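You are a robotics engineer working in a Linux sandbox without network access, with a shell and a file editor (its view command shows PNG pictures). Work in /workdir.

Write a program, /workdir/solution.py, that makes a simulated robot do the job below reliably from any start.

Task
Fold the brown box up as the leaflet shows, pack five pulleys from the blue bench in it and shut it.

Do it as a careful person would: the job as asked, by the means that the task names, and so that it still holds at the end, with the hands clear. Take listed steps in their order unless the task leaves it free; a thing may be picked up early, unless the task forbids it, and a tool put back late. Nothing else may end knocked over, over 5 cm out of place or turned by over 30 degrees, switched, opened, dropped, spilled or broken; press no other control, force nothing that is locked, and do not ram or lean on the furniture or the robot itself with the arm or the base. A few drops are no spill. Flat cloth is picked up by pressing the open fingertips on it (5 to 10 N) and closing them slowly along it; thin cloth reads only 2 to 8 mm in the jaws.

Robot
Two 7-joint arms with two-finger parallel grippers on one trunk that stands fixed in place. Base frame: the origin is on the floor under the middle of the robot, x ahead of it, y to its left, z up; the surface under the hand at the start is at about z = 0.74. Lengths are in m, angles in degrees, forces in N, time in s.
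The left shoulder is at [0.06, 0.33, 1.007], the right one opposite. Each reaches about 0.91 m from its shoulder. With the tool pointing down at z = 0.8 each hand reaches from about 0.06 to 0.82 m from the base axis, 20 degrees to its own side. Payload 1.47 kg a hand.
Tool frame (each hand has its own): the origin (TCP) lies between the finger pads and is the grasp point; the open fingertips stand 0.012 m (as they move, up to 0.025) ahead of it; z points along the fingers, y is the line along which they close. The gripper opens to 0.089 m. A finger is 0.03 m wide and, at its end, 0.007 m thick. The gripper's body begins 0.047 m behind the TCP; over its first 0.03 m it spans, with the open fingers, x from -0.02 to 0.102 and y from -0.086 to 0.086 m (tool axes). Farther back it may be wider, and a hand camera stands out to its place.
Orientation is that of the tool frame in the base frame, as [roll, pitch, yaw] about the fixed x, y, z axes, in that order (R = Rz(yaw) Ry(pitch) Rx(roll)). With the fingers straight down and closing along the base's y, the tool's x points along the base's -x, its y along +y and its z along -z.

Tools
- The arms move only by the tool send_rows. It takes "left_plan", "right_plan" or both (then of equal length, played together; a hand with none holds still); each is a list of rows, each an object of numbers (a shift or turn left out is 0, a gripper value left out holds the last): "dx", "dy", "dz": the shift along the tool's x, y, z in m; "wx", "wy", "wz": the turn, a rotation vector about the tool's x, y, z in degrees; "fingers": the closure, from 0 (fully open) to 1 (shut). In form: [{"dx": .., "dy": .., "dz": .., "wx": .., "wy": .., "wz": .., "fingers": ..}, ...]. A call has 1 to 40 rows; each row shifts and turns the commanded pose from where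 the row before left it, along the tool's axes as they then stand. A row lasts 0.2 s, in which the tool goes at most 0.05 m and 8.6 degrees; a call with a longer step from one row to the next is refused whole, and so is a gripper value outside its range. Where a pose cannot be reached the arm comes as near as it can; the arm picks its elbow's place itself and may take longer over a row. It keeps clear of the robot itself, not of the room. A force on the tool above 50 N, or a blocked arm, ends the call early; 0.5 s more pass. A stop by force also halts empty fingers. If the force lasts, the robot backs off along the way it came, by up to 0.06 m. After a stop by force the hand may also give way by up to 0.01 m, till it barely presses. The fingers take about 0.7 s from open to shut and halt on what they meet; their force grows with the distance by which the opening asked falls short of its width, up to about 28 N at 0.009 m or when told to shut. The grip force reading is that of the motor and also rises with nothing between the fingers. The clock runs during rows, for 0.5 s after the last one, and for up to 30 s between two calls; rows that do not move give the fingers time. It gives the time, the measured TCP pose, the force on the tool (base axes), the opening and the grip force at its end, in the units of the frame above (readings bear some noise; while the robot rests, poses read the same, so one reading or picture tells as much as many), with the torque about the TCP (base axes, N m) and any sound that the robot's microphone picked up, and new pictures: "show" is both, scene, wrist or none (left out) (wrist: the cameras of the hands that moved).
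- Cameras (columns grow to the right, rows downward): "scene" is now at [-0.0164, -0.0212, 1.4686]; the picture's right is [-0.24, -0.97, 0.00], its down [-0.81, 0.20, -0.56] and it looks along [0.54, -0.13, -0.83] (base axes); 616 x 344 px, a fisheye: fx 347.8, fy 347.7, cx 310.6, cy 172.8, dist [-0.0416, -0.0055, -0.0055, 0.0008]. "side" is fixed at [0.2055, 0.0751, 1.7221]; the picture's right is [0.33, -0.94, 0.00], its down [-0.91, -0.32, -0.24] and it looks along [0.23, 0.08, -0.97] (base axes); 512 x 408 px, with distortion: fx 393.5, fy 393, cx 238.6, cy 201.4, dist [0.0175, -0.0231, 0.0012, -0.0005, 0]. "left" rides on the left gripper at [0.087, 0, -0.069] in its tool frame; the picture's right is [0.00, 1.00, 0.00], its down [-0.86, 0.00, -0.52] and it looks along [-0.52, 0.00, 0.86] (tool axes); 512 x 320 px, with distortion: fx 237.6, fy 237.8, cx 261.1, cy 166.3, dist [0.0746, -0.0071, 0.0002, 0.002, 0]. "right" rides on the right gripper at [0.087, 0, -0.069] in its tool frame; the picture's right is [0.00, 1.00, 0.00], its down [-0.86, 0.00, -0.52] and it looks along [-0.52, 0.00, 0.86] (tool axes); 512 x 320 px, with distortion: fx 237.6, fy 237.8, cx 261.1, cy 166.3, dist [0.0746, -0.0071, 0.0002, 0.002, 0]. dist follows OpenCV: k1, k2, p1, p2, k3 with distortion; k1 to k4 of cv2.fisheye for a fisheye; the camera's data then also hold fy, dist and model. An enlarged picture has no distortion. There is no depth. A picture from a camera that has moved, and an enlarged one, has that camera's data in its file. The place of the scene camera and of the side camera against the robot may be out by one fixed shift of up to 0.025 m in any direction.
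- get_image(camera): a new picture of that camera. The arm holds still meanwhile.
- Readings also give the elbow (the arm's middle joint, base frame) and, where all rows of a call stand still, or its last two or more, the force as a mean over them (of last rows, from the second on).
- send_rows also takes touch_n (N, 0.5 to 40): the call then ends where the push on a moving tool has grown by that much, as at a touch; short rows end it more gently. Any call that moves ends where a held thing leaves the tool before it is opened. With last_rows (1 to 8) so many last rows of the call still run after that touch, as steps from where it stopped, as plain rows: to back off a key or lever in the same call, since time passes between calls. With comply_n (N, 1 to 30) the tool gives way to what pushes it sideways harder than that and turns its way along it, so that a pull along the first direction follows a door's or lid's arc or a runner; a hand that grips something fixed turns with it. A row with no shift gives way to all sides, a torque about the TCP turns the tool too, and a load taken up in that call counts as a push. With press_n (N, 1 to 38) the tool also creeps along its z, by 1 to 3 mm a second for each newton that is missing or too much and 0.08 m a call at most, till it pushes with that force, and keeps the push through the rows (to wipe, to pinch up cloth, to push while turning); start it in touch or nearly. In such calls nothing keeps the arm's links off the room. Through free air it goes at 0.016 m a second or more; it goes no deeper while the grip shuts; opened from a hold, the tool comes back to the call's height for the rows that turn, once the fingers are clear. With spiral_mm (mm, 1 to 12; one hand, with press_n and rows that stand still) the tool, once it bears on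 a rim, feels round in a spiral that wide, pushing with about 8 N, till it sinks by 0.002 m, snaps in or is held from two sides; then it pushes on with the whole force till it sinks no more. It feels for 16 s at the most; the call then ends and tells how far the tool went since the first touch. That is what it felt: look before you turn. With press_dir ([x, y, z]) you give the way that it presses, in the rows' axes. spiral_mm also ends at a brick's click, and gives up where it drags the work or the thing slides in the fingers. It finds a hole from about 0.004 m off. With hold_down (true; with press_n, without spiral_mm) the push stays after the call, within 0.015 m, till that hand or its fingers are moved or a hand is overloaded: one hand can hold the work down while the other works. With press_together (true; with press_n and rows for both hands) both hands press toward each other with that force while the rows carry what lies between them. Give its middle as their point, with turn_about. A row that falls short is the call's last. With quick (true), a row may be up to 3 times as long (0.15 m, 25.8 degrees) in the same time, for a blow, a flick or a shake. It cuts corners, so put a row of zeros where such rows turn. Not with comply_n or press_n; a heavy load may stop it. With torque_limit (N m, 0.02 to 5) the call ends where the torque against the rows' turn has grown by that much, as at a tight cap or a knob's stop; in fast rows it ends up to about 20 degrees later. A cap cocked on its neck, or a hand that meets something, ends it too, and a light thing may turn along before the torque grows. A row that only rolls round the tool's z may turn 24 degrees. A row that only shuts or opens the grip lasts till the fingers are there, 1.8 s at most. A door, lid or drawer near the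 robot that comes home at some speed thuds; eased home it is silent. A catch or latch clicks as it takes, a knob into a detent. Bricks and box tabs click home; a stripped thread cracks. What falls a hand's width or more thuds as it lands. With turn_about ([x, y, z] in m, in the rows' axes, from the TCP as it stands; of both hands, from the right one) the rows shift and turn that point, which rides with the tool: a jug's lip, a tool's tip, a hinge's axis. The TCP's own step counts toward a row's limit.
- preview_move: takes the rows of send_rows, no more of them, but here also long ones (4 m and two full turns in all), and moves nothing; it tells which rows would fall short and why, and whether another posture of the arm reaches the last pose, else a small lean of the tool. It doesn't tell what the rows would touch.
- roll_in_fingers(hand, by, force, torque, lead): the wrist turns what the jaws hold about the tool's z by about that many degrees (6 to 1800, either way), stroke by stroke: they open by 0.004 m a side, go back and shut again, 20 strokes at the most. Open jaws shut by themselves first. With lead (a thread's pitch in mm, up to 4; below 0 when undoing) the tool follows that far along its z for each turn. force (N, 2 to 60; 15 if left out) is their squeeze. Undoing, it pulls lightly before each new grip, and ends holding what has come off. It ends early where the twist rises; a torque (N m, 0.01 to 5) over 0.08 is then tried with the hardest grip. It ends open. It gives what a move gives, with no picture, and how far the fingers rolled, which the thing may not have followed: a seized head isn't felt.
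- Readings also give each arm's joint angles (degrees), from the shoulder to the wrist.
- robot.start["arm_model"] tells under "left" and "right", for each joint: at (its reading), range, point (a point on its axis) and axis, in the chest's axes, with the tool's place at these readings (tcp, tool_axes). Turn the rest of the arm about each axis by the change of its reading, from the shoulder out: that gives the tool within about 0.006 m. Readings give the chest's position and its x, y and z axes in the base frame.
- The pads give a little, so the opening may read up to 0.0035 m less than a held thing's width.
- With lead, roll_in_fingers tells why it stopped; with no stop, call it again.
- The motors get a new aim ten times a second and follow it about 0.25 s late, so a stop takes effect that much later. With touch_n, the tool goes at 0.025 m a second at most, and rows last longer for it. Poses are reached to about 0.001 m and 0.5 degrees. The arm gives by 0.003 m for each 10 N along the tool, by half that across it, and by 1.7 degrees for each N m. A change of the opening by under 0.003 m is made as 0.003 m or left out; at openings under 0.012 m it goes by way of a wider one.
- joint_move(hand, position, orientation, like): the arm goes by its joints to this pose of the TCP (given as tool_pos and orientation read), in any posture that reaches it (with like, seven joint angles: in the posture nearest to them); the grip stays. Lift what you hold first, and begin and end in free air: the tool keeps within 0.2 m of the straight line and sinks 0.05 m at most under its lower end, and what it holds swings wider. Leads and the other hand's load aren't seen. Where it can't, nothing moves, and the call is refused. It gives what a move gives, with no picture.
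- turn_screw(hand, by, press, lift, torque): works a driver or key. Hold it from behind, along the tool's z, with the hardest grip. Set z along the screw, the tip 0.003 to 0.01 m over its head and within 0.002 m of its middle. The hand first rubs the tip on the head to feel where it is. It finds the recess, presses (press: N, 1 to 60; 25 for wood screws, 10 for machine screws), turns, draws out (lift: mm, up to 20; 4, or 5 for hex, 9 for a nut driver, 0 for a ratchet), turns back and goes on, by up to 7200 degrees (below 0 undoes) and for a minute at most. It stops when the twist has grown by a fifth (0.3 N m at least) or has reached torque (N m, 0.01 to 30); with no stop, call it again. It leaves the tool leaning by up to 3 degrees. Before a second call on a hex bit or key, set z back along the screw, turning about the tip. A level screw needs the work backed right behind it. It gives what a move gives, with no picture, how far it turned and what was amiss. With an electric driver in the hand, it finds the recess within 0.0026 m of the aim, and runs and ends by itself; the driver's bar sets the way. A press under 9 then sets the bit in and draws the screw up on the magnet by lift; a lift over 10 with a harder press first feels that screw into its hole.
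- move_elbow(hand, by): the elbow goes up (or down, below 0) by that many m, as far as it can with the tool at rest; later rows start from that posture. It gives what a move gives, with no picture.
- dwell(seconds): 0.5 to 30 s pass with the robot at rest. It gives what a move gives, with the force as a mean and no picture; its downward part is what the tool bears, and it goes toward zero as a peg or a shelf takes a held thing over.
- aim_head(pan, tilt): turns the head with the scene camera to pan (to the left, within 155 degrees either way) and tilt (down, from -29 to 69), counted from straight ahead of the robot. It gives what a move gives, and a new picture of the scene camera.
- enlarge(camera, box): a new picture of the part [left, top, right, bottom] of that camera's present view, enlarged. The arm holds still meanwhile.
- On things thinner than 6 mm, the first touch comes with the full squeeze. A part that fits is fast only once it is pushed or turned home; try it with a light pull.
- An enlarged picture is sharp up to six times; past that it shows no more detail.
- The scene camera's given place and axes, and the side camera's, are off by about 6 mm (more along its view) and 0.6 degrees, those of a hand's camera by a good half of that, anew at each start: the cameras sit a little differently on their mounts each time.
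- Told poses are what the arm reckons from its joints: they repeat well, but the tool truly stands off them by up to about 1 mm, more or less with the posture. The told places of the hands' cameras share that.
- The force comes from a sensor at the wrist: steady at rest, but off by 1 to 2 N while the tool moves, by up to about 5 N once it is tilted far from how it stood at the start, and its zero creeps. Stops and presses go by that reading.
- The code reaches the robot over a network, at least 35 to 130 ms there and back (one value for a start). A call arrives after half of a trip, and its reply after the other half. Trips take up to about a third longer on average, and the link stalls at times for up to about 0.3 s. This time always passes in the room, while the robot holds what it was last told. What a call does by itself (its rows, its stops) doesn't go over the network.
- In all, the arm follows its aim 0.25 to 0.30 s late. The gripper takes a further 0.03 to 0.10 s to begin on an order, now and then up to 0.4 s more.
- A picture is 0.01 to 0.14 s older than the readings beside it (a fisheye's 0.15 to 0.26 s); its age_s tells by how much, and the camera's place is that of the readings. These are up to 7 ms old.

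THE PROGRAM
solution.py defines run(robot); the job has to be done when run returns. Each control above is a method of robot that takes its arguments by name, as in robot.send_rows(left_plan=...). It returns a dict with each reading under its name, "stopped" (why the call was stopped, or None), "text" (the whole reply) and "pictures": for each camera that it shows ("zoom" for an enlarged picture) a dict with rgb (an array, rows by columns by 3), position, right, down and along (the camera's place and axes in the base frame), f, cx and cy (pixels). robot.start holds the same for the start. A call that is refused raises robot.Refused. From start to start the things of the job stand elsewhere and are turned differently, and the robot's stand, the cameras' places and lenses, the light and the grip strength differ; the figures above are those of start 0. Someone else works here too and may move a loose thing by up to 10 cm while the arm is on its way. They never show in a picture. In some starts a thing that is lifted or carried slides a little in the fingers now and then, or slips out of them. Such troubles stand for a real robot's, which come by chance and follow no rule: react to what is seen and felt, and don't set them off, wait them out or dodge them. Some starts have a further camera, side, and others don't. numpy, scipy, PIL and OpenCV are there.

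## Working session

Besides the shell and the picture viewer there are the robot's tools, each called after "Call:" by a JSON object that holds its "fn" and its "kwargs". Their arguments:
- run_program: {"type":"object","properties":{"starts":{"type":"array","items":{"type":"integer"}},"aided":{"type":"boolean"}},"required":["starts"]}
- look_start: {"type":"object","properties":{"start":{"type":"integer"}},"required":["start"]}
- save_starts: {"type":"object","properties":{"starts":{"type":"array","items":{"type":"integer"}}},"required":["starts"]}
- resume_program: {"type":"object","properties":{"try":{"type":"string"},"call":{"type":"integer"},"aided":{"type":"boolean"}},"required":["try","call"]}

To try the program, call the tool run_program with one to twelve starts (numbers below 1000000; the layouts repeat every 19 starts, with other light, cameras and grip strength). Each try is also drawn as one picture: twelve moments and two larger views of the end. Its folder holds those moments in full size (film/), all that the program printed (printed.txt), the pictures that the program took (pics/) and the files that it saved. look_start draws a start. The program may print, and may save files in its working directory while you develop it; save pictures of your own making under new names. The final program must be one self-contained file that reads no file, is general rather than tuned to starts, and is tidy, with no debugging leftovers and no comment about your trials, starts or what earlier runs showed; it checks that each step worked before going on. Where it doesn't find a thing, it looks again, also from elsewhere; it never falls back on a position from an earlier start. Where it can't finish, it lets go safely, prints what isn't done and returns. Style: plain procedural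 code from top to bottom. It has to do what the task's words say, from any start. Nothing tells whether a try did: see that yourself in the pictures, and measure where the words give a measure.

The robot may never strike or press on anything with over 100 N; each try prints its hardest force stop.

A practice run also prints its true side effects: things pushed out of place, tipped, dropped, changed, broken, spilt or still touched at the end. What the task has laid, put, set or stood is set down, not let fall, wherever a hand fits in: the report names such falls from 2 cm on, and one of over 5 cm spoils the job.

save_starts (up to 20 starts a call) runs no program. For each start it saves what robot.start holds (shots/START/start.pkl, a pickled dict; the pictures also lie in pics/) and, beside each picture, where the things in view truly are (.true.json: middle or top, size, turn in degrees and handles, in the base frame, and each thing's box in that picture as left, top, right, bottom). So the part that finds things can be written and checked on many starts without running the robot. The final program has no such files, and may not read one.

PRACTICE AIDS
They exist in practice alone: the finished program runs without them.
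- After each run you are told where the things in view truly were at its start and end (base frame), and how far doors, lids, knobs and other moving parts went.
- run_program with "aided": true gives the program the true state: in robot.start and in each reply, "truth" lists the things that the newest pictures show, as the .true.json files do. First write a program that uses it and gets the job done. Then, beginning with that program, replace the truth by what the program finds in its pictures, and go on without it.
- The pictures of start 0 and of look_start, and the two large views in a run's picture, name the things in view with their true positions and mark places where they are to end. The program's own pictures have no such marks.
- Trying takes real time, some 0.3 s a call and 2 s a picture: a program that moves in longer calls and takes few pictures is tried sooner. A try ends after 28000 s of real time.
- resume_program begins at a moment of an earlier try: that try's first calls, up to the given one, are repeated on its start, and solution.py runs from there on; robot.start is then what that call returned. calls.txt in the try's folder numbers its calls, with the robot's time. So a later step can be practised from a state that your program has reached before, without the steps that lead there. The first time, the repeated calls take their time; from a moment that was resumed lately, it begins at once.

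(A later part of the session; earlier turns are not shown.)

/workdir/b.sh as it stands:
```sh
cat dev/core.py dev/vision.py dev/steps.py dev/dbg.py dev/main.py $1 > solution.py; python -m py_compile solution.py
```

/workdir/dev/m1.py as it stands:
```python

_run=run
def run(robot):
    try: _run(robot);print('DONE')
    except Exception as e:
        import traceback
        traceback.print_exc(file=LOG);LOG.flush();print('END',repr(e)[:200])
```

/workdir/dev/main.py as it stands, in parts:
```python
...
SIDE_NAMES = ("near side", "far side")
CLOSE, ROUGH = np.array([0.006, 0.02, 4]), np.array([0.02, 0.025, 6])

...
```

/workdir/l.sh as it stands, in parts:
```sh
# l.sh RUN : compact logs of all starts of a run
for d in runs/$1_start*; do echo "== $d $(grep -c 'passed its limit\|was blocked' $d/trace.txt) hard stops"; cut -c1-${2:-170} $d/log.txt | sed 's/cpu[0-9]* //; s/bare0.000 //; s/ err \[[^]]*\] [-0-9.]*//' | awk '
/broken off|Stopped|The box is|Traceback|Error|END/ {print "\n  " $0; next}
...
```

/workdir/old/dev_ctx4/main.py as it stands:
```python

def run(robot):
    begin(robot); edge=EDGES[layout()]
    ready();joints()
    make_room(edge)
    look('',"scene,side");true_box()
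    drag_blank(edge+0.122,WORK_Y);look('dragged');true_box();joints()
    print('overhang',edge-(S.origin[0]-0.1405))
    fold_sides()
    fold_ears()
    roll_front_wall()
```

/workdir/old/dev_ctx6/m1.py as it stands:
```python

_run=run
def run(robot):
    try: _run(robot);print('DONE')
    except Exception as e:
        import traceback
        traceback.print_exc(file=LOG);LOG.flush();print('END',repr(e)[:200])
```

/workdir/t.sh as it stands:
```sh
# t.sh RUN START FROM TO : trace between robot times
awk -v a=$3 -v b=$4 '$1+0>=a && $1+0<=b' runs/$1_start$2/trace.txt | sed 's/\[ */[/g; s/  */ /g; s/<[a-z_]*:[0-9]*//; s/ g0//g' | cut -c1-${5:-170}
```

Call:
{"fn": "run_program", "kwargs": {"starts": [21,20], "aided": true}}

```text
start 21: the program ran to its end; ended at 204 s after 157 calls; force stops 0; side effects: none; picture: runs/056_start21/film.png
truly, at the start (base frame, m): brown box middle [0.5, 0.101, 0.742], turned 27.0 degrees; pulley middle [0.379, -0.123, 0.749], turned -23.0 degrees; brown box inside top [0.499, 0.102, 0.743], turned 27.0 degrees; pulley middle [0.417, -0.206, 0.749], turned 17.0 degrees; pulley middle [0.293, -0.195, 0.749], turned -74.0 degrees; pulley middle [0.319, -0.034, 0.749], turned -79.0 degrees; pulley middle [0.505, -0.21, 0.749], turned -13.0 degrees; brown box back wall middle [0.446, 0.209, 0.741], turned to 0.0 degrees (shut 90.0, open 0.0); brown box left back ear middle [0.343, 0.156, 0.741], turned to 0.0 degrees (shut 90.0, open 0.0); brown box left side middle [0.396, 0.049, 0.742], turned to -0.0 degrees (shut 90.0, open 0.0); brown box right back ear middle [0.549, 0.26, 0.741], turned to 0.0 degrees (shut 90.0, open 0.0); brown box lid middle [0.394, 0.312, 0.741], turned to 0.0 degrees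 (shut 90.0, open 0.0); brown box right side middle [0.603, 0.152, 0.742], turned to 0.0 degrees (shut 90.0, open 0.0); brown box left lid wing middle [0.298, 0.268, 0.741], turned to 0.0 degrees (shut 90.0, open 0.0); brown box front wall middle [0.554, -0.007, 0.742], turned to -0.0 degrees (shut 90.0, open 0.0); brown box right lid wing middle [0.487, 0.362, 0.742], turned to 0.0 degrees (shut 90.0, open 0.0)
truly, at the end (base frame, m): brown box middle [0.344, 0.19, 0.742], turned 1.0 degrees; pulley middle [0.292, -0.096, 0.749], turned -59.0 degrees; brown box inside top [0.344, 0.192, 0.743], turned 1.0 degrees; pulley middle [0.417, -0.206, 0.749], turned 17.0 degrees; pulley middle [0.293, -0.195, 0.749], turned -74.0 degrees; pulley middle [0.505, -0.21, 0.749], turned -13.0 degrees; pulley middle [0.379, -0.123, 0.749], turned -23.0 degrees; brown box right lid wing middle [0.446, 0.431, 0.742], turned to 0.1 degrees (shut 90.0, open 0.0); brown box inner wall middle [0.346, 0.015, 0.742], turned to -0.0 degrees (shut 90.0, open 0.0); brown box right front ear middle [0.461, 0.07, 0.742], turned to 0.0 degrees (shut 90.0, open 0.0); brown box lid middle [0.34, 0.427, 0.741], turned to 0.0 degrees (shut 90.0, open 0.0); brown box wall top middle [0.346, 0.042, 0.742], turned to 0.1 degrees (shut 90.0, open 0.0); brown box right back ear middle [0.457, 0.312, 0.742], turned to 0.0 degrees (shut 90.0, open 0.0); brown box front wall middle [0.345, 0.07, 0.741], turned to -0.0 degrees (shut 90.0, open 0.0); brown box back wall middle [0.342, 0.311, 0.742], turned to -0.0 degrees (shut 90.0, open 0.0); brown box lid flap middle [0.339, 0.538, 0.742], turned to 0.0 degrees (shut 90.0, open 0.0)
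truly, parts that move: brown box back wall turns from 90 (shut) to 0 (open) degrees: 0 at the start, 0 to 0 on the way, -0 at the end; brown box left back ear turns from 90 (shut) to 0 (open) degrees: 0 at the start, 0 to 0 on the way, 0 at the end; brown box left side turns from 90 (shut) to 0 (open) degrees: -0 at the start, -0 to -0 on the way, -0 at the end; brown box right back ear turns from 90 (shut) to 0 (open) degrees: 0 at the start, 0 to 0 on the way, 0 at the end; brown box lid turns from 90 (shut) to 0 (open) degrees: 0 at the start, 0 to 0 on the way, 0 at the end; brown box right side turns from 90 (shut) to 0 (open) degrees: 0 at the start, 0 to 0 on the way, 0 at the end; brown box left lid wing turns from 90 (shut) to 0 (open) degrees: 0 at the start, 0 to 0.1 on the way, 0.1 at the end; brown box front wall turns from 90 (shut) to 0 (open) degrees: -0 at the start, -0 to -0 on the way, -0 at the end
DONE
goal [0.3501 0.1806 0.9568]
goal [0.3502 0.1802 3.889 ]
goal [0.3451 0.1804 0.6668]
goal [ 0.345   0.1904 -2.8892]
goal [0.3444 0.19   1.6477]

start 20: the program ran to its end; ended at 211 s after 159 calls; force stops 0; side effects: none; picture: runs/056_start20/film.png
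truly, at the start (base frame, m): brown box middle [0.443, 0.195, 0.741], turned -20.0 degrees; pulley middle [0.318, -0.03, 0.749], turned -91.0 degrees; brown box inside top [0.444, 0.196, 0.743], turned -20.0 degrees; pulley middle [0.444, -0.073, 0.749], turned -38.0 degrees; pulley middle [0.35, -0.138, 0.749], turned -98.0 degrees; pulley middle [0.517, -0.19, 0.749], turned -2.0 degrees; pulley middle [0.526, -0.076, 0.749], turned -10.0 degrees; brown box back wall middle [0.485, 0.308, 0.741], turned to -0.0 degrees (shut 90.0, open 0.0); brown box left back ear middle [0.376, 0.347, 0.741], turned to 0.0 degrees (shut 90.0, open 0.0); brown box right back ear middle [0.593, 0.268, 0.741], turned to 0.0 degrees (shut 90.0, open 0.0); brown box left side middle [0.334, 0.235, 0.741], turned to 0.0 degrees (shut 90.0, open 0.0); brown box right side middle [0.551, 0.155, 0.741], turned to 0.0 degrees (shut 90.0, open 0.0); brown box lid middle [0.524, 0.416, 0.741], turned to 0.0 degrees (shut 90.0, open 0.0); brown box front wall middle [0.401, 0.081, 0.741], turned to -0.0 degrees (shut 90.0, open 0.0); brown box left lid wing middle [0.426, 0.456, 0.741], turned to 0.0 degrees (shut 90.0, open 0.0); brown box right lid wing middle [0.625, 0.383, 0.741], turned to 0.0 degrees (shut 90.0, open 0.0)
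truly, at the end (base frame, m): brown box middle [0.404, 0.193, 0.742], turned -4.0 degrees; pulley middle [0.432, -0.156, 0.749], turned -131.0 degrees; brown box inside top [0.404, 0.195, 0.743], turned -4.0 degrees; pulley middle [0.585, -0.14, 0.749], turned -75.0 degrees; pulley middle [0.599, -0.221, 0.749], turned -52.0 degrees; pulley middle [0.517, -0.19, 0.749], turned -2.0 degrees; pulley middle [0.35, -0.138, 0.749], turned -98.0 degrees; brown box right lid wing middle [0.526, 0.425, 0.742], turned to 0.1 degrees (shut 90.0, open 0.0); brown box lid middle [0.42, 0.429, 0.741], turned to 0.0 degrees (shut 90.0, open 0.0); brown box right front ear middle [0.511, 0.063, 0.742], turned to 0.0 degrees (shut 90.0, open 0.0); brown box inner wall middle [0.392, 0.019, 0.742], turned to 0.0 degrees (shut 90.0, open 0.0); brown box wall top middle [0.394, 0.045, 0.742], turned to 0.1 degrees (shut 90.0, open 0.0); brown box right back ear middle [0.527, 0.305, 0.742], turned to 0.0 degrees (shut 90.0, open 0.0); brown box front wall middle [0.396, 0.073, 0.742], turned to -0.0 degrees (shut 90.0, open 0.0); brown box back wall middle [0.412, 0.314, 0.742], turned to -0.0 degrees (shut 90.0, open 0.0); brown box lid flap middle [0.428, 0.54, 0.742], turned to 0.0 degrees (shut 90.0, open 0.0)
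truly, parts that move: brown box back wall turns from 90 (shut) to 0 (open) degrees: -0 at the start, -0 to -0 on the way, -0 at the end; brown box left back ear turns from 90 (shut) to 0 (open) degrees: 0 at the start, 0 to 0 on the way, 0 at the end; brown box right back ear turns from 90 (shut) to 0 (open) degrees: 0 at the start, 0 to 0 on the way, 0 at the end; brown box left side turns from 90 (shut) to 0 (open) degrees: 0 at the start, 0 to 0 on the way, 0 at the end; brown box right side turns from 90 (shut) to 0 (open) degrees: 0 at the start, 0 to 0 on the way, 0 at the end; brown box lid turns from 90 (shut) to 0 (open) degrees: 0 at the start, 0 to 0 on the way, 0 at the end; brown box front wall turns from 90 (shut) to 0 (open) degrees: -0 at the start, -0 to -0 on the way, -0 at the end; brown box left lid wing turns from 90 (shut) to 0 (open) degrees: 0 at the start, 0 to 0 on the way, 0 at the end
DONE
goal [ 0.409   0.1831 -3.9883]
goal [ 0.409   0.1833 -1.0142]
goal [ 0.4035  0.183  -4.7809]
goal [ 0.4043  0.1937 -8.1943]
goal [ 0.4052  0.1934 -3.3933]
```

```bash
cd /workdir && for s in 21 20; do cut -c1-120 runs/056_start$s/log.txt | sed 's/cpu[0-9]* bare[0-9.]* //'; done;  grep "follow" runs/056_start21/trace.txt | sed 's/\[ */[/g; s/  */ /g; s/<[a-z_]*:[0-9]*//; s/ g0//g' | cut -c1-170 | head -26
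```

```text
found t15 box [504. 100.] 26.6 err [ 4.7 -0.6] -0.4
make_ready t34 box [504. 100.] 26.6 err [ 4.6 -0.7] -0.4
make_ready t61 box [368. 175.] 5.7 err [ 5.  -0.6] -0.3
calibrate_cameras t70 box [369. 175.] 5.7 err [ 5.1 -0.6] -0.3
calibrated 0.231 t70 box [365. 175.] 5.8 err [ 1.  -0.2] -0.2
make_ready t93 box [344. 180.] 1.0 err [ 1.1 -0.4] -0.0
DONE
goal [0.3501 0.1806 0.9568]
run t116 box [350. 180.] 0.9 err [ 1.2 -0.8] -0.1
goal [0.3502 0.1802 3.889 ]
run t138 box [350. 180.] 3.7 err [ 0.1 -0.6] -0.3
goal [0.3451 0.1804 0.6668]
run t159 box [345. 180.] 1.1 err [ 1.  -0.6] 0.1
goal [ 0.345   0.1904 -2.8892]
run t181 box [344. 190.] -2.4 err [0.4 0. ] -0.4
goal [0.3444 0.19   1.6477]
run t203 box [344. 190.] 0.9 err [0.2 0.3] -0.1
found t15 box [445. 196.] -20.3 err [2.6 1.3] -0.3
make_ready t62 box [445. 196.] -20.3 err [2.7 1.2] -0.3
make_ready t86 box [404. 184.] -3.8 err [2.8 1.2] 0.2
calibrate_cameras t94 box [404. 184.] -3.8 err [2.7 1.1] 0.2
calibrated 0.276 t94 box [402. 183.] -4.0 err [1.  0.1] 0.0
DONE
goal [ 0.409   0.1831 -3.9883]
run t119 box [408. 183.] -4.0 err [1.  0.3] -0.0
goal [ 0.409   0.1833 -1.0142]
run t141 box [408. 182.] -1.8 err [1.5 1. ] 0.2
goal [ 0.4035  0.183  -4.7809]
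run t166 box [404. 183.] -4.2 err [1.3 0.7] -0.2
goal [ 0.4043  0.1937 -8.1943]
run t188 box [405. 193.] -7.4 err [1.2 0.4] -0.4
goal [ 0.4052  0.1934 -3.3933]
run t210 box [405. 193.] -4.0 err [1.3 1. ] -0.0
37.8 follow:759 l [0.1 200.8 123.4] F[-0.3 0.3 -0.1] r [13.2 -125.3 127.3] F[0.4 -0. -0.4] 
38.7 follow:759 l [-0.5 200.5 73.6] F[-0.1 0.3 0. ] r [13. -125.6 77.3] F[0.4 -0.5 -0.4] 
42.1 follow:759 l [0.5 200.2 6.5] F[0.1 0. 0.1] r [13.8 -125. 10.7] F[0.6 -0.2 -0.4] 
43.3 follow:759 l [0.4 200.4 2.8] F[-1.3 1.1 4.9] r [14. -124.7 8.5] F[-2.3 -0.5 6.1] 
44.1 follow:759 l [0.5 200.4 2.7] F[-3.3 2.6 10.5] r [14.1 -124.6 8.3] F[-3.4 -0.8 8.5] 
45.3 follow:759 l [0.1 214.9 2.8] F[-0.2 -2.1 5.9] r [-2.1 -109.8 8.5] F[3. -1.8 7. ] 
47.1 follow:759 l [-1.7 248.3 3. ] F[0.6 -1.7 8.5] r [-41.7 -72.4 8.2] F[3.8 -4.1 10.3] 
49.0 follow:759 l [-5.1 278.7 3. ] F[0.5 -1.4 8. ] r [-82.3 -32.7 8.1] F[4.2 -4.8 12. ] 
51.4 follow:759 l [-10.8 318.4 2.9] F[-0.2 -1.8 8.7] r [-141.3 28.6 7.8] F[4.6 -5.5 13.8] 
52.2 follow:759 l [-10.8 318.5 2.8] F[-0.7 -1.4 9.4] r [-141.5 28.7 7.8] F[5.2 -4.2 12.1] 
53.0 follow:759 l [-10.7 318.5 2.8] F[-2.3 0.1 11. ] r [-142.3 29.1 7.6] F[6.4 -2.8 11.2] 
55.0 follow:759 l [-10.3 318.3 5.4] F[-0. 0.1 -0.1] r [-141.6 27.3 9.1] F[0.2 -0.2 -0.3] 
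57.0 follow:759 l [-10.4 319.2 103.6] F[0.2 0.4 0. ] r [-140.1 27.7 107.4] F[0. -0.4 -0.1] 
74.8 follow:759 l [-0.4 200.5 122.4] F[0.1 0.2 0. ] r [12.1 -120.2 128.6] F[0.3 0.1 -0.3] 
75.7 follow:759 l [-0.2 200.5 72.5] F[0.1 0.1 -0.2] r [11.4 -120. 78.8] F[0.2 -0.4 -0.4] 
79.1 follow:759 l [-0.1 199.1 6.1] F[-0.2 0.3 0. ] r [13.2 -120.5 10.6] F[0.2 -0.1 -0.3] 
80.3 follow:759 l [0.8 199.4 2.9] F[-1.9 0.3 6.1] r [13.6 -119.8 7.9] F[-1.4 -2.2 6.9] 
81.1 follow:759 l [0.9 199.7 2.9] F[-0.5 -1.7 5. ] r [13.7 -119.5 7.8] F[-1.2 -2.8 9.1] 
81.9 follow:759 l [0.1 201.3 3. ] F[0.2 -2.2 4.6] r [11.5 -118.5 7.9] F[3.5 -1.6 7.7] 
82.9 follow:759 l [-0.5 202.4 2.7] F[-0.2 -0.4 8. ] r [2.6 -117.2 7.8] F[5.7 -1.4 9.9] 
83.8 follow:759 l [-2.1 203.9 3.1] F[-0.3 0. 4.9] r [-8.9 -115.3 7.6] F[5.8 -2.6 11.6] 
85.0 follow:759 l [-2.9 205.7 2.8] F[-0.8 0.5 5.5] r [-22.3 -112.9 7.6] F[6.3 -2.5 12.6] 
85.8 follow:759 l [-2.9 205.7 2.8] F[-0.7 0.6 5.3] r [-22.4 -112.9 7.5] F[6.5 -2.5 12.5] 
86.6 follow:759 l [-2.9 205.9 2.8] F[-0.7 0.9 5.3] r [-23.2 -112.6 7.6] F[6.4 -3.5 12.9] 
88.6 follow:759 l [-2.2 204.9 5. ] F[0.2 0.2 -0.1] r [-23.4 -113.2 9.4] F[0.2 -0.1 -0.8] 
90.0 follow:759 l [-3.4 205.8 103.4] F[-0.1 0.3 -0.1] r [-22.9 -113. 107.6] F[0.2 0.1 -0.9] 
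```

```bash
cd /workdir && sed -i 's/CLOSE, ROUGH = np.array(\[0.006, 0.02, 4\])/CLOSE, ROUGH = np.array([0.005, 0.02, 2.5])/' dev/main.py && grep -n "CLOSE, ROUGH" dev/main.py && sh b.sh dev/m1.py
```

```text
5:CLOSE, ROUGH = np.array([0.005, 0.02, 2.5]), np.array([0.02, 0.025, 6])
```

Call:
{"fn": "run_program", "kwargs": {"starts": [30,32,33,34,37,38,40,42,43,47,50,54], "aided": true}}

```text
start 30: the program ran to its end; ended at 864 s after 479 calls; force stops 1, the hardest at 50 N; side effects: none; picture: runs/057_start30/film.png
truly, at the start (base frame, m): brown box middle [0.518, 0.177, 0.741], turned 6.0 degrees; pulley middle [0.379, -0.173, 0.749], turned 0.0 degrees; brown box inside top [0.518, 0.179, 0.743], turned 6.0 degrees; pulley middle [0.48, -0.107, 0.749], turned -59.0 degrees; pulley middle [0.379, -0.083, 0.749], turned -60.0 degrees; pulley middle [0.42, -0.252, 0.749], turned -37.0 degrees; pulley middle [0.516, -0.207, 0.749], turned 21.0 degrees; brown box left side middle [0.403, 0.165, 0.741], turned to 0.0 degrees (shut 90.0, open 0.0); brown box left back ear middle [0.391, 0.285, 0.741], turned to 0.0 degrees (shut 90.0, open 0.0); brown box back wall middle [0.505, 0.298, 0.741], turned to -0.0 degrees (shut 90.0, open 0.0); brown box left front ear middle [0.416, 0.043, 0.741], turned to -0.0 degrees (shut 90.0, open 0.0); brown box front wall middle [0.531, 0.057, 0.741], turned to -0.0 degrees (shut 90.0, open 0.0); brown box right side middle [0.633, 0.19, 0.741], turned to 0.0 degrees (shut 90.0, open 0.0); brown box wall top middle [0.534, 0.03, 0.741], turned to -0.0 degrees (shut 90.0, open 0.0); brown box inner wall middle [0.537, 0.003, 0.741], turned to 0.0 degrees (shut 90.0, open 0.0); brown box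 right back ear middle [0.62, 0.309, 0.741], turned to 0.0 degrees (shut 90.0, open 0.0)
truly, at the end (base frame, m): brown box middle [0.455, 0.123, 0.741], turned 1.0 degrees; pulley middle [0.455, 0.127, 0.752], turned -99.0 degrees; brown box inside top [0.455, 0.125, 0.743], turned 1.0 degrees; pulley middle [0.503, 0.169, 0.752], turned -58.0 degrees; pulley middle [0.407, 0.084, 0.752], turned 12.0 degrees; pulley middle [0.406, 0.168, 0.752], turned 21.0 degrees; pulley middle [0.502, 0.087, 0.752], turned -36.0 degrees; brown box wall top middle [0.456, 0.03, 0.789], turned to 90.9 degrees (shut 90.0, open 0.0); brown box right front ear middle [0.519, 0.03, 0.766], turned to 89.6 degrees (shut 90.0, open 0.0); brown box front wall middle [0.456, 0.026, 0.766], turned to 89.4 degrees (shut 90.0, open 0.0); brown box right back ear middle [0.519, 0.217, 0.766], turned to 89.4 degrees (shut 90.0, open 0.0); brown box lid flap middle [0.456, 0.038, 0.769], turned to 86.8 degrees (shut 90.0, open 0.0); brown box inner wall middle [0.456, 0.034, 0.766], turned to 88.2 degrees (shut 90.0, open 0.0); brown box back wall middle [0.454, 0.221, 0.766], turned to 87.4 degrees (shut 90.0, open 0.0); brown box left front ear middle [0.394, 0.029, 0.766], turned to 89.6 degrees (shut 90.0, open 0.0); brown box lid middle [0.455, 0.13, 0.789], turned to 92.8 degrees (shut 90.0, open 0.0)
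truly, parts that move: brown box left side turns from 90 (shut) to 0 (open) degrees: 0 at the start, 0 to 147.5 on the way, 89.9 at the end; brown box left back ear turns from 90 (shut) to 0 (open) degrees: 0 at the start, -30.9 to 153 on the way, 89.4 at the end; brown box back wall turns from 90 (shut) to 0 (open) degrees: -0 at the start, -0 to 90.1 on the way, 87.4 at the end; brown box left front ear turns from 90 (shut) to 0 (open) degrees: -0 at the start, -31 to 152.6 on the way, 89.6 at the end; brown box front wall turns from 90 (shut) to 0 (open) degrees: -0 at the start, -0.3 to 90.6 on the way, 89.4 at the end; brown box right side turns from 90 (shut) to 0 (open) degrees: 0 at the start, -0.1 to 146 on the way, 89.3 at the end; brown box wall top turns from 90 (shut) to 0 (open) degrees: -0 at the start, -0 to 97.3 on the way, 90.9 at the end; brown box inner wall turns from 90 (shut) to 0 (open) degrees: 0 at the start, 0 to 108 on the way, 88.2 at the end
pack was broken off: stopped in row 1 (right hand): the force on the tool passed its limit at 50 N (the readings are from after the stop); the commanded pose is now the measured one
The box is folded, packed and shut.
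DONE

start 32: the program ran to its end; ended at 913 s after 488 calls; force stops 0; side effects: none; picture: runs/057_start32/film.png
truly, at the start (base frame, m): brown box middle [0.586, 0.23, 0.741], turned -17.0 degrees; pulley middle [0.473, -0.21, 0.749], turned -72.0 degrees; brown box inside top [0.586, 0.231, 0.743], turned -17.0 degrees; pulley middle [0.552, -0.05, 0.749], turned -39.0 degrees; pulley middle [0.569, -0.184, 0.749], turned -2.0 degrees; pulley middle [0.659, -0.136, 0.749], turned -5.0 degrees; pulley middle [0.433, -0.067, 0.749], turned -89.0 degrees; brown box left front ear middle [0.44, 0.146, 0.741], turned to -0.0 degrees (shut 90.0, open 0.0); brown box wall top middle [0.543, 0.088, 0.741], turned to -0.0 degrees (shut 90.0, open 0.0); brown box front wall middle [0.551, 0.114, 0.741], turned to -0.0 degrees (shut 90.0, open 0.0); brown box inner wall middle [0.535, 0.062, 0.741], turned to 0.0 degrees (shut 90.0, open 0.0); brown box left side middle [0.475, 0.263, 0.741], turned to 0.0 degrees (shut 90.0, open 0.0); brown box right front ear middle [0.661, 0.079, 0.741], turned to -0.0 degrees (shut 90.0, open 0.0); brown box right side middle [0.696, 0.196, 0.741], turned to 0.0 degrees (shut 90.0, open 0.0); brown box left back ear middle [0.51, 0.378, 0.741], turned to 0.0 degrees (shut 90.0, open 0.0); brown box back wall middle [0.62, 0.345, 0.741], turned to -0.0 degrees (shut 90.0, open 0.0)
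truly, at the end (base frame, m): brown box middle [0.503, 0.126, 0.741], turned 1.0 degrees; brown box inside top [0.503, 0.128, 0.743], turned 1.0 degrees; pulley middle [0.455, 0.171, 0.752], turned -4.0 degrees; pulley middle [0.551, 0.088, 0.752], turned -1.0 degrees; pulley middle [0.455, 0.086, 0.752], turned -72.0 degrees; brown box wall top middle [0.504, 0.032, 0.789], turned to 90.8 degrees (shut 90.0, open 0.0); brown box right front ear middle [0.567, 0.033, 0.766], turned to 89.6 degrees (shut 90.0, open 0.0); brown box front wall middle [0.504, 0.029, 0.766], turned to 89.4 degrees (shut 90.0, open 0.0); brown box inner wall middle [0.504, 0.036, 0.766], turned to 88.3 degrees (shut 90.0, open 0.0); brown box lid flap middle [0.504, 0.041, 0.768], turned to 86.6 degrees (shut 90.0, open 0.0); brown box right back ear middle [0.567, 0.22, 0.766], turned to 89.4 degrees (shut 90.0, open 0.0); brown box back wall middle [0.502, 0.224, 0.766], turned to 87.6 degrees (shut 90.0, open 0.0); brown box left front ear middle [0.442, 0.032, 0.765], turned to 89.6 degrees (shut 90.0, open 0.0); brown box left back ear middle [0.438, 0.219, 0.765], turned to 89.5 degrees (shut 90.0, open 0.0); brown box lid middle [0.503, 0.133, 0.788], turned to 93.1 degrees (shut 90.0, open 0.0); brown box right lid wing middle [0.589, 0.131, 0.77], turned to 92.4 degrees (shut 90.0, open 0.0)
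truly, parts that move: brown box left front ear turns from 90 (shut) to 0 (open) degrees: -0 at the start, -27.7 to 154.2 on the way, 89.6 at the end; brown box wall top turns from 90 (shut) to 0 (open) degrees: -0 at the start, -0 to 97.2 on the way, 90.8 at the end; brown box front wall turns from 90 (shut) to 0 (open) degrees: -0 at the start, -0.1 to 90.6 on the way, 89.4 at the end; brown box inner wall turns from 90 (shut) to 0 (open) degrees: 0 at the start, 0 to 108.1 on the way, 88.3 at the end; brown box left side turns from 90 (shut) to 0 (open) degrees: 0 at the start, 0 to 146.1 on the way, 90.5 at the end; brown box right front ear turns from 90 (shut) to 0 (open) degrees: -0 at the start, -24.3 to 150.3 on the way, 89.6 at the end; brown box right side turns from 90 (shut) to 0 (open) degrees: 0 at the start, -0.1 to 144.9 on the way, 89.3 at the end; brown box left back ear turns from 90 (shut) to 0 (open) degrees: 0 at the start, -27.7 to 153.6 on the way, 89.5 at the end
The box is folded, packed and shut.
DONE

start 33: the program ran to its end; ended at 921 s after 508 calls; force stops 0; side effects: none; picture: runs/057_start33/film.png
truly, at the start (base frame, m): brown box middle [0.508, 0.322, 0.741], turned 24.0 degrees; pulley middle [0.578, 0.033, 0.749], turned 3.0 degrees; brown box inside top [0.508, 0.324, 0.743], turned 24.0 degrees; pulley middle [0.391, -0.078, 0.749], turned -73.0 degrees; pulley middle [0.527, -0.105, 0.749], turned -35.0 degrees; pulley middle [0.401, 0.021, 0.749], turned -87.0 degrees; pulley middle [0.486, 0.039, 0.749], turned -15.0 degrees; brown box left side middle [0.403, 0.274, 0.741], turned to 0.0 degrees (shut 90.0, open 0.0); brown box left front ear middle [0.453, 0.163, 0.741], turned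 to -0.0 degrees (shut 90.0, open 0.0); brown box left back ear middle [0.354, 0.384, 0.741], turned to 0.0 degrees (shut 90.0, open 0.0); brown box front wall middle [0.558, 0.212, 0.741], turned to -0.0 degrees (shut 90.0, open 0.0); brown box wall top middle [0.569, 0.187, 0.741], turned to -0.0 degrees (shut 90.0, open 0.0); brown box back wall middle [0.459, 0.432, 0.741], turned to -0.0 degrees (shut 90.0, open 0.0); brown box inner wall middle [0.58, 0.162, 0.741], turned to 0.0 degrees (shut 90.0, open 0.0); brown box right side middle [0.614, 0.37, 0.741], turned to 0.0 degrees (shut 90.0, open 0.0); brown box left lid wing middle [0.313, 0.497, 0.741], turned to 0.0 degrees (shut 90.0, open 0.0)
truly, at the end (base frame, m): brown box middle [0.449, 0.119, 0.741], turned 0.0 degrees; pulley middle [0.449, 0.124, 0.752], turned -34.0 degrees; brown box inside top [0.449, 0.121, 0.743], turned 0.0 degrees; pulley middle [0.401, 0.082, 0.752], turned 84.0 degrees; pulley middle [0.401, 0.165, 0.752], turned -124.0 degrees; pulley middle [0.498, 0.082, 0.752], turned -51.0 degrees; pulley middle [0.497, 0.166, 0.752], turned -35.0 degrees; brown box wall top middle [0.45, 0.026, 0.789], turned to 93.9 degrees (shut 90.0, open 0.0); brown box right front ear middle [0.512, 0.026, 0.766], turned to 89.6 degrees (shut 90.0, open 0.0); brown box right back ear middle [0.513, 0.213, 0.766], turned to 89.4 degrees (shut 90.0, open 0.0); brown box front wall middle [0.45, 0.022, 0.766], turned to 89.4 degrees (shut 90.0, open 0.0); brown box lid flap middle [0.45, 0.034, 0.768], turned to 86.5 degrees (shut 90.0, open 0.0); brown box inner wall middle [0.45, 0.03, 0.765], turned to 85.2 degrees (shut 90.0, open 0.0); brown box back wall middle [0.448, 0.217, 0.766],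 turned to 87.4 degrees (shut 90.0, open 0.0); brown box left front ear middle [0.387, 0.025, 0.765], turned to 89.6 degrees (shut 90.0, open 0.0); brown box lid middle [0.449, 0.126, 0.789], turned to 93.2 degrees (shut 90.0, open 0.0)
truly, parts that move: brown box left side turns from 90 (shut) to 0 (open) degrees: 0 at the start, 0 to 146.6 on the way, 90.3 at the end; brown box left front ear turns from 90 (shut) to 0 (open) degrees: -0 at the start, -27.9 to 153.3 on the way, 89.6 at the end; brown box left back ear turns from 90 (shut) to 0 (open) degrees: 0 at the start, -27.9 to 151.6 on the way, 89.4 at the end; brown box front wall turns from 90 (shut) to 0 (open) degrees: -0 at the start, -0.1 to 90.6 on the way, 89.4 at the end; brown box wall top turns from 90 (shut) to 0 (open) degrees: -0 at the start, -0 to 97.2 on the way, 93.9 at the end; brown box back wall turns from 90 (shut) to 0 (open) degrees: -0 at the start, -0 to 90.1 on the way, 87.4 at the end; brown box inner wall turns from 90 (shut) to 0 (open) degrees: 0 at the start, 0 to 110.4 on the way, 85.2 at the end; brown box right side turns from 90 (shut) to 0 (open) degrees: 0 at the start, -0.1 to 146.6 on the way, 89.7 at the end
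The box is folded, packed and shut.
DONE

start 34: the program ran to its end; ended at 931 s after 498 calls; force stops 0; side effects: none; picture: runs/057_start34/film.png
truly, at the start (base frame, m): brown box middle [0.499, 0.232, 0.741], turned 9.0 degrees; pulley middle [0.574, -0.179, 0.749], turned 5.0 degrees; brown box inside top [0.499, 0.233, 0.743], turned 9.0 degrees; pulley middle [0.397, -0.041, 0.749], turned -61.0 degrees; pulley middle [0.489, -0.052, 0.749], turned -31.0 degrees; pulley middle [0.39, -0.18, 0.749], turned -68.0 degrees; pulley middle [0.63, -0.016, 0.749], turned 20.0 degrees; brown box left side middle [0.384, 0.214, 0.741], turned to 0.0 degrees (shut 90.0, open 0.0); brown box left front ear middle [0.403, 0.093, 0.741], turned to -0.0 degrees (shut 90.0, open 0.0); brown box left back ear middle [0.366, 0.333, 0.741], turned to 0.0 degrees (shut 90.0, open 0.0); brown box front wall middle [0.517, 0.112, 0.741], turned to -0.0 degrees (shut 90.0, open 0.0); brown box back wall middle [0.481, 0.351, 0.741], turned to -0.0 degrees (shut 90.0, open 0.0); brown box wall top middle [0.521, 0.085, 0.741], turned to -0.0 degrees (shut 90.0, open 0.0); brown box inner wall middle [0.525, 0.059, 0.741], turned to 0.0 degrees (shut 90.0, open 0.0); brown box right side middle [0.613, 0.249, 0.741], turned to 0.0 degrees (shut 90.0, open 0.0); brown box right front ear middle [0.631, 0.128, 0.741], turned to -0.0 degrees (shut 90.0, open 0.0)
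truly, at the end (base frame, m): brown box middle [0.453, 0.124, 0.741], turned 1.0 degrees; pulley middle [0.453, 0.129, 0.752], turned 19.0 degrees; brown box inside top [0.453, 0.126, 0.743], turned 1.0 degrees; pulley middle [0.499, 0.172, 0.752], turned -102.0 degrees; pulley middle [0.407, 0.085, 0.752], turned -95.0 degrees; pulley middle [0.405, 0.17, 0.752], turned 7.0 degrees; pulley middle [0.5, 0.087, 0.752], turned -68.0 degrees; brown box wall top middle [0.455, 0.031, 0.789], turned to 91.1 degrees (shut 90.0, open 0.0); brown box front wall middle [0.455, 0.027, 0.766], turned to 89.4 degrees (shut 90.0, open 0.0); brown box right back ear middle [0.516, 0.219, 0.766], turned to 89.4 degrees (shut 90.0, open 0.0); brown box lid flap middle [0.455, 0.039, 0.768], turned to 86.5 degrees (shut 90.0, open 0.0); brown box inner wall middle [0.455, 0.034, 0.766], turned to 88.1 degrees (shut 90.0, open 0.0); brown box back wall middle [0.451, 0.222, 0.766], turned to 87.4 degrees (shut 90.0, open 0.0); brown box left front ear middle [0.393, 0.03, 0.765], turned to 89.6 degrees (shut 90.0, open 0.0); brown box lid middle [0.453, 0.131, 0.789], turned to 93.1 degrees (shut 90.0, open 0.0); brown box left back ear middle [0.387, 0.216, 0.765], turned to 89.4 degrees (shut 90.0, open 0.0)
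truly, parts that move: brown box left side turns from 90 (shut) to 0 (open) degrees: 0 at the start, 0 to 148.5 on the way, 90.2 at the end; brown box left front ear turns from 90 (shut) to 0 (open) degrees: -0 at the start, -35.3 to 153.1 on the way, 89.6 at the end; brown box left back ear turns from 90 (shut) to 0 (open) degrees: 0 at the start, -35.2 to 151.8 on the way, 89.4 at the end; brown box front wall turns from 90 (shut) to 0 (open) degrees: -0 at the start, -0.1 to 90.7 on the way, 89.4 at the end; brown box back wall turns from 90 (shut) to 0 (open) degrees: -0 at the start, -0 to 89.6 on the way, 87.4 at the end; brown box wall top turns from 90 (shut) to 0 (open) degrees: -0 at the start, -0 to 97.2 on the way, 91.1 at the end; brown box inner wall turns from 90 (shut) to 0 (open) degrees: 0 at the start, 0 to 110.4 on the way, 88.1 at the end; brown box right side turns from 90 (shut) to 0 (open) degrees: 0 at the start, -0.1 to 145 on the way, 89.3 at the end
The box is folded, packed and shut.
DONE

start 37: the program ran to its end; ended at 1085 s after 594 calls; force stops 0; side effects: none; picture: runs/057_start37/film.png
truly, at the start (base frame, m): brown box middle [0.593, 0.267, 0.741], turned 22.0 degrees; pulley middle [0.455, -0.042, 0.749], turned 13.0 degrees; brown box inside top [0.592, 0.269, 0.743], turned 22.0 degrees; pulley middle [0.549, -0.019, 0.749], turned -35.0 degrees; pulley middle [0.474, -0.149, 0.749], turned -44.0 degrees; pulley middle [0.633, -0.019, 0.749], turned -7.0 degrees; pulley middle [0.47, 0.067, 0.749], turned -88.0 degrees; brown box left back ear middle [0.441, 0.336, 0.741], turned to 0.0 degrees (shut 90.0, open 0.0); brown box left side middle [0.486, 0.224, 0.741], turned to 0.0 degrees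 (shut 90.0, open 0.0); brown box back wall middle [0.548, 0.379, 0.741], turned to -0.0 degrees (shut 90.0, open 0.0); brown box left lid wing middle [0.406, 0.45, 0.741], turned to 0.0 degrees (shut 90.0, open 0.0); brown box lid middle [0.505, 0.487, 0.741], turned to 0.0 degrees (shut 90.0, open 0.0); brown box left front ear middle [0.531, 0.111, 0.741], turned to -0.0 degrees (shut 90.0, open 0.0); brown box front wall middle [0.638, 0.155, 0.741], turned to -0.0 degrees (shut 90.0, open 0.0); brown box right back ear middle [0.656, 0.422, 0.741], turned to 0.0 degrees (shut 90.0, open 0.0); brown box right side middle [0.701, 0.31, 0.741], turned to 0.0 degrees (shut 90.0, open 0.0)
truly, at the end (base frame, m): brown box middle [0.501, 0.124, 0.741], turned 1.0 degrees; pulley middle [0.501, 0.129, 0.752], turned -68.0 degrees; brown box inside top [0.501, 0.126, 0.743], turned 1.0 degrees; pulley middle [0.55, 0.17, 0.752], turned -75.0 degrees; pulley middle [0.549, 0.086, 0.752], turned -47.0 degrees; pulley middle [0.455, 0.085, 0.752], turned 14.0 degrees; pulley middle [0.454, 0.17, 0.752], turned -44.0 degrees; brown box wall top middle [0.502, 0.03, 0.789], turned to 91.7 degrees (shut 90.0, open 0.0); brown box right front ear middle [0.564, 0.031, 0.766], turned to 89.6 degrees (shut 90.0, open 0.0); brown box front wall middle [0.502, 0.027, 0.766], turned to 89.4 degrees (shut 90.0, open 0.0); brown box lid flap middle [0.502, 0.039, 0.769], turned to 86.6 degrees (shut 90.0, open 0.0); brown box inner wall middle [0.502, 0.034, 0.766], turned to 87.5 degrees (shut 90.0, open 0.0); brown box right back ear middle [0.565, 0.218, 0.766], turned to 89.4 degrees (shut 90.0, open 0.0); brown box back wall middle [0.5, 0.222, 0.766], turned to 87.4 degrees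 (shut 90.0, open 0.0); brown box left front ear middle [0.44, 0.03, 0.765], turned to 89.6 degrees (shut 90.0, open 0.0); brown box left back ear middle [0.436, 0.217, 0.765], turned to 89.4 degrees (shut 90.0, open 0.0)
truly, parts that move: brown box left back ear turns from 90 (shut) to 0 (open) degrees: 0 at the start, -27.6 to 155.1 on the way, 89.4 at the end; brown box left side turns from 90 (shut) to 0 (open) degrees: 0 at the start, 0 to 146.1 on the way, 90.1 at the end; brown box back wall turns from 90 (shut) to 0 (open) degrees: -0 at the start, -0 to 89.2 on the way, 87.4 at the end; brown box left lid wing turns from 90 (shut) to 0 (open) degrees: 0 at the start, 0 to 160.2 on the way, 94.4 at the end; brown box lid turns from 90 (shut) to 0 (open) degrees: 0 at the start, -2.6 to 82.4 on the way, 82.4 at the end; brown box left front ear turns from 90 (shut) to 0 (open) degrees: -0 at the start, -27.6 to 153.6 on the way, 89.6 at the end; brown box front wall turns from 90 (shut) to 0 (open) degrees: -0 at the start, -0.1 to 90.6 on the way, 89.4 at the end; brown box right back ear turns from 90 (shut) to 0 (open) degrees: 0 at the start, -27.2 to 151.2 on the way, 89.4 at the end
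The box is folded, packed and shut.
DONE

start 38: the program ran to its end; ended at 923 s after 496 calls; force stops 0; side effects: none; picture: runs/057_start38/film.png
truly, at the start (base frame, m): brown box middle [0.485, 0.202, 0.741], turned 1.0 degrees; pulley middle [0.38, -0.144, 0.749], turned -88.0 degrees; brown box inside top [0.485, 0.203, 0.743], turned 1.0 degrees; pulley middle [0.361, -0.007, 0.749], turned -87.0 degrees; pulley middle [0.502, -0.148, 0.749], turned -13.0 degrees; pulley middle [0.45, -0.025, 0.749], turned -40.0 degrees; pulley middle [0.542, -0.062, 0.749], turned 5.0 degrees; brown box left side middle [0.369, 0.2, 0.741], turned to 0.0 degrees (shut 90.0, open 0.0); brown box left front ear middle [0.371, 0.078, 0.741], turned to -0.0 degrees (shut 90.0, open 0.0); brown box front wall middle [0.486, 0.081, 0.741], turned to -0.0 degrees (shut 90.0, open 0.0); brown box wall top middle [0.487, 0.053, 0.741], turned to -0.0 degrees (shut 90.0, open 0.0); brown box left back ear middle [0.368, 0.32, 0.741], turned to 0.0 degrees (shut 90.0, open 0.0); brown box inner wall middle [0.487, 0.026, 0.741], turned to 0.0 degrees (shut 90.0, open 0.0); brown box back wall middle [0.483, 0.322, 0.741], turned to -0.0 degrees (shut 90.0, open 0.0); brown box right side middle [0.6, 0.203, 0.741], turned to 0.0 degrees (shut 90.0, open 0.0); brown box right front ear middle [0.602, 0.081, 0.741], turned to -0.0 degrees (shut 90.0, open 0.0)
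truly, at the end (base frame, m): brown box middle [0.406, 0.123, 0.741], turned 0.0 degrees; pulley middle [0.406, 0.128, 0.752], turned -86.0 degrees; brown box inside top [0.406, 0.124, 0.743], turned 0.0 degrees; pulley middle [0.455, 0.17, 0.752], turned -80.0 degrees; pulley middle [0.359, 0.169, 0.752], turned -87.0 degrees; pulley middle [0.455, 0.086, 0.752], turned -14.0 degrees; brown box wall top middle [0.407, 0.029, 0.789], turned to 91.8 degrees (shut 90.0, open 0.0); brown box right back ear middle [0.47, 0.217, 0.766], turned to 89.4 degrees (shut 90.0, open 0.0); brown box front wall middle [0.407, 0.026, 0.766], turned to 89.4 degrees (shut 90.0, open 0.0); brown box lid flap middle [0.407, 0.037, 0.768], turned to 86.5 degrees (shut 90.0, open 0.0); brown box inner wall middle [0.407, 0.033, 0.766], turned to 87.4 degrees (shut 90.0, open 0.0); brown box back wall middle [0.405, 0.22, 0.766], turned to 87.4 degrees (shut 90.0, open 0.0); brown box left front ear middle [0.345, 0.029, 0.765], turned to 89.6 degrees (shut 90.0, open 0.0); brown box left back ear middle [0.341, 0.216, 0.765], turned to 89.4 degrees (shut 90.0, open 0.0); brown box lid middle [0.406, 0.13, 0.788], turned to 93.2 degrees (shut 90.0, open 0.0); brown box right lid wing middle [0.493, 0.128, 0.77], turned to 91.3 degrees (shut 90.0, open 0.0)
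truly, parts that move: brown box left side turns from 90 (shut) to 0 (open) degrees: 0 at the start, 0 to 149.6 on the way, 90.2 at the end; brown box left front ear turns from 90 (shut) to 0 (open) degrees: -0 at the start, -39.7 to 151.4 on the way, 89.6 at the end; brown box front wall turns from 90 (shut) to 0 (open) degrees: -0 at the start, -0.4 to 90.6 on the way, 89.4 at the end; brown box wall top turns from 90 (shut) to 0 (open) degrees: -0 at the start, -0 to 97.2 on the way, 91.8 at the end; brown box left back ear turns from 90 (shut) to 0 (open) degrees: 0 at the start, -39.6 to 151.7 on the way, 89.4 at the end; brown box inner wall turns from 90 (shut) to 0 (open) degrees: 0 at the start, 0 to 109.8 on the way, 87.4 at the end; brown box back wall turns from 90 (shut) to 0 (open) degrees: -0 at the start, -0 to 89.5 on the way, 87.4 at the end; brown box right side turns from 90 (shut) to 0 (open) degrees: 0 at the start, -0.1 to 145.7 on the way, 89.4 at the end
The box is folded, packed and shut.
DONE

start 40: the program ran to its end; ended at 887 s after 492 calls; force stops 0; side effects: none; picture: runs/057_start40/film.png
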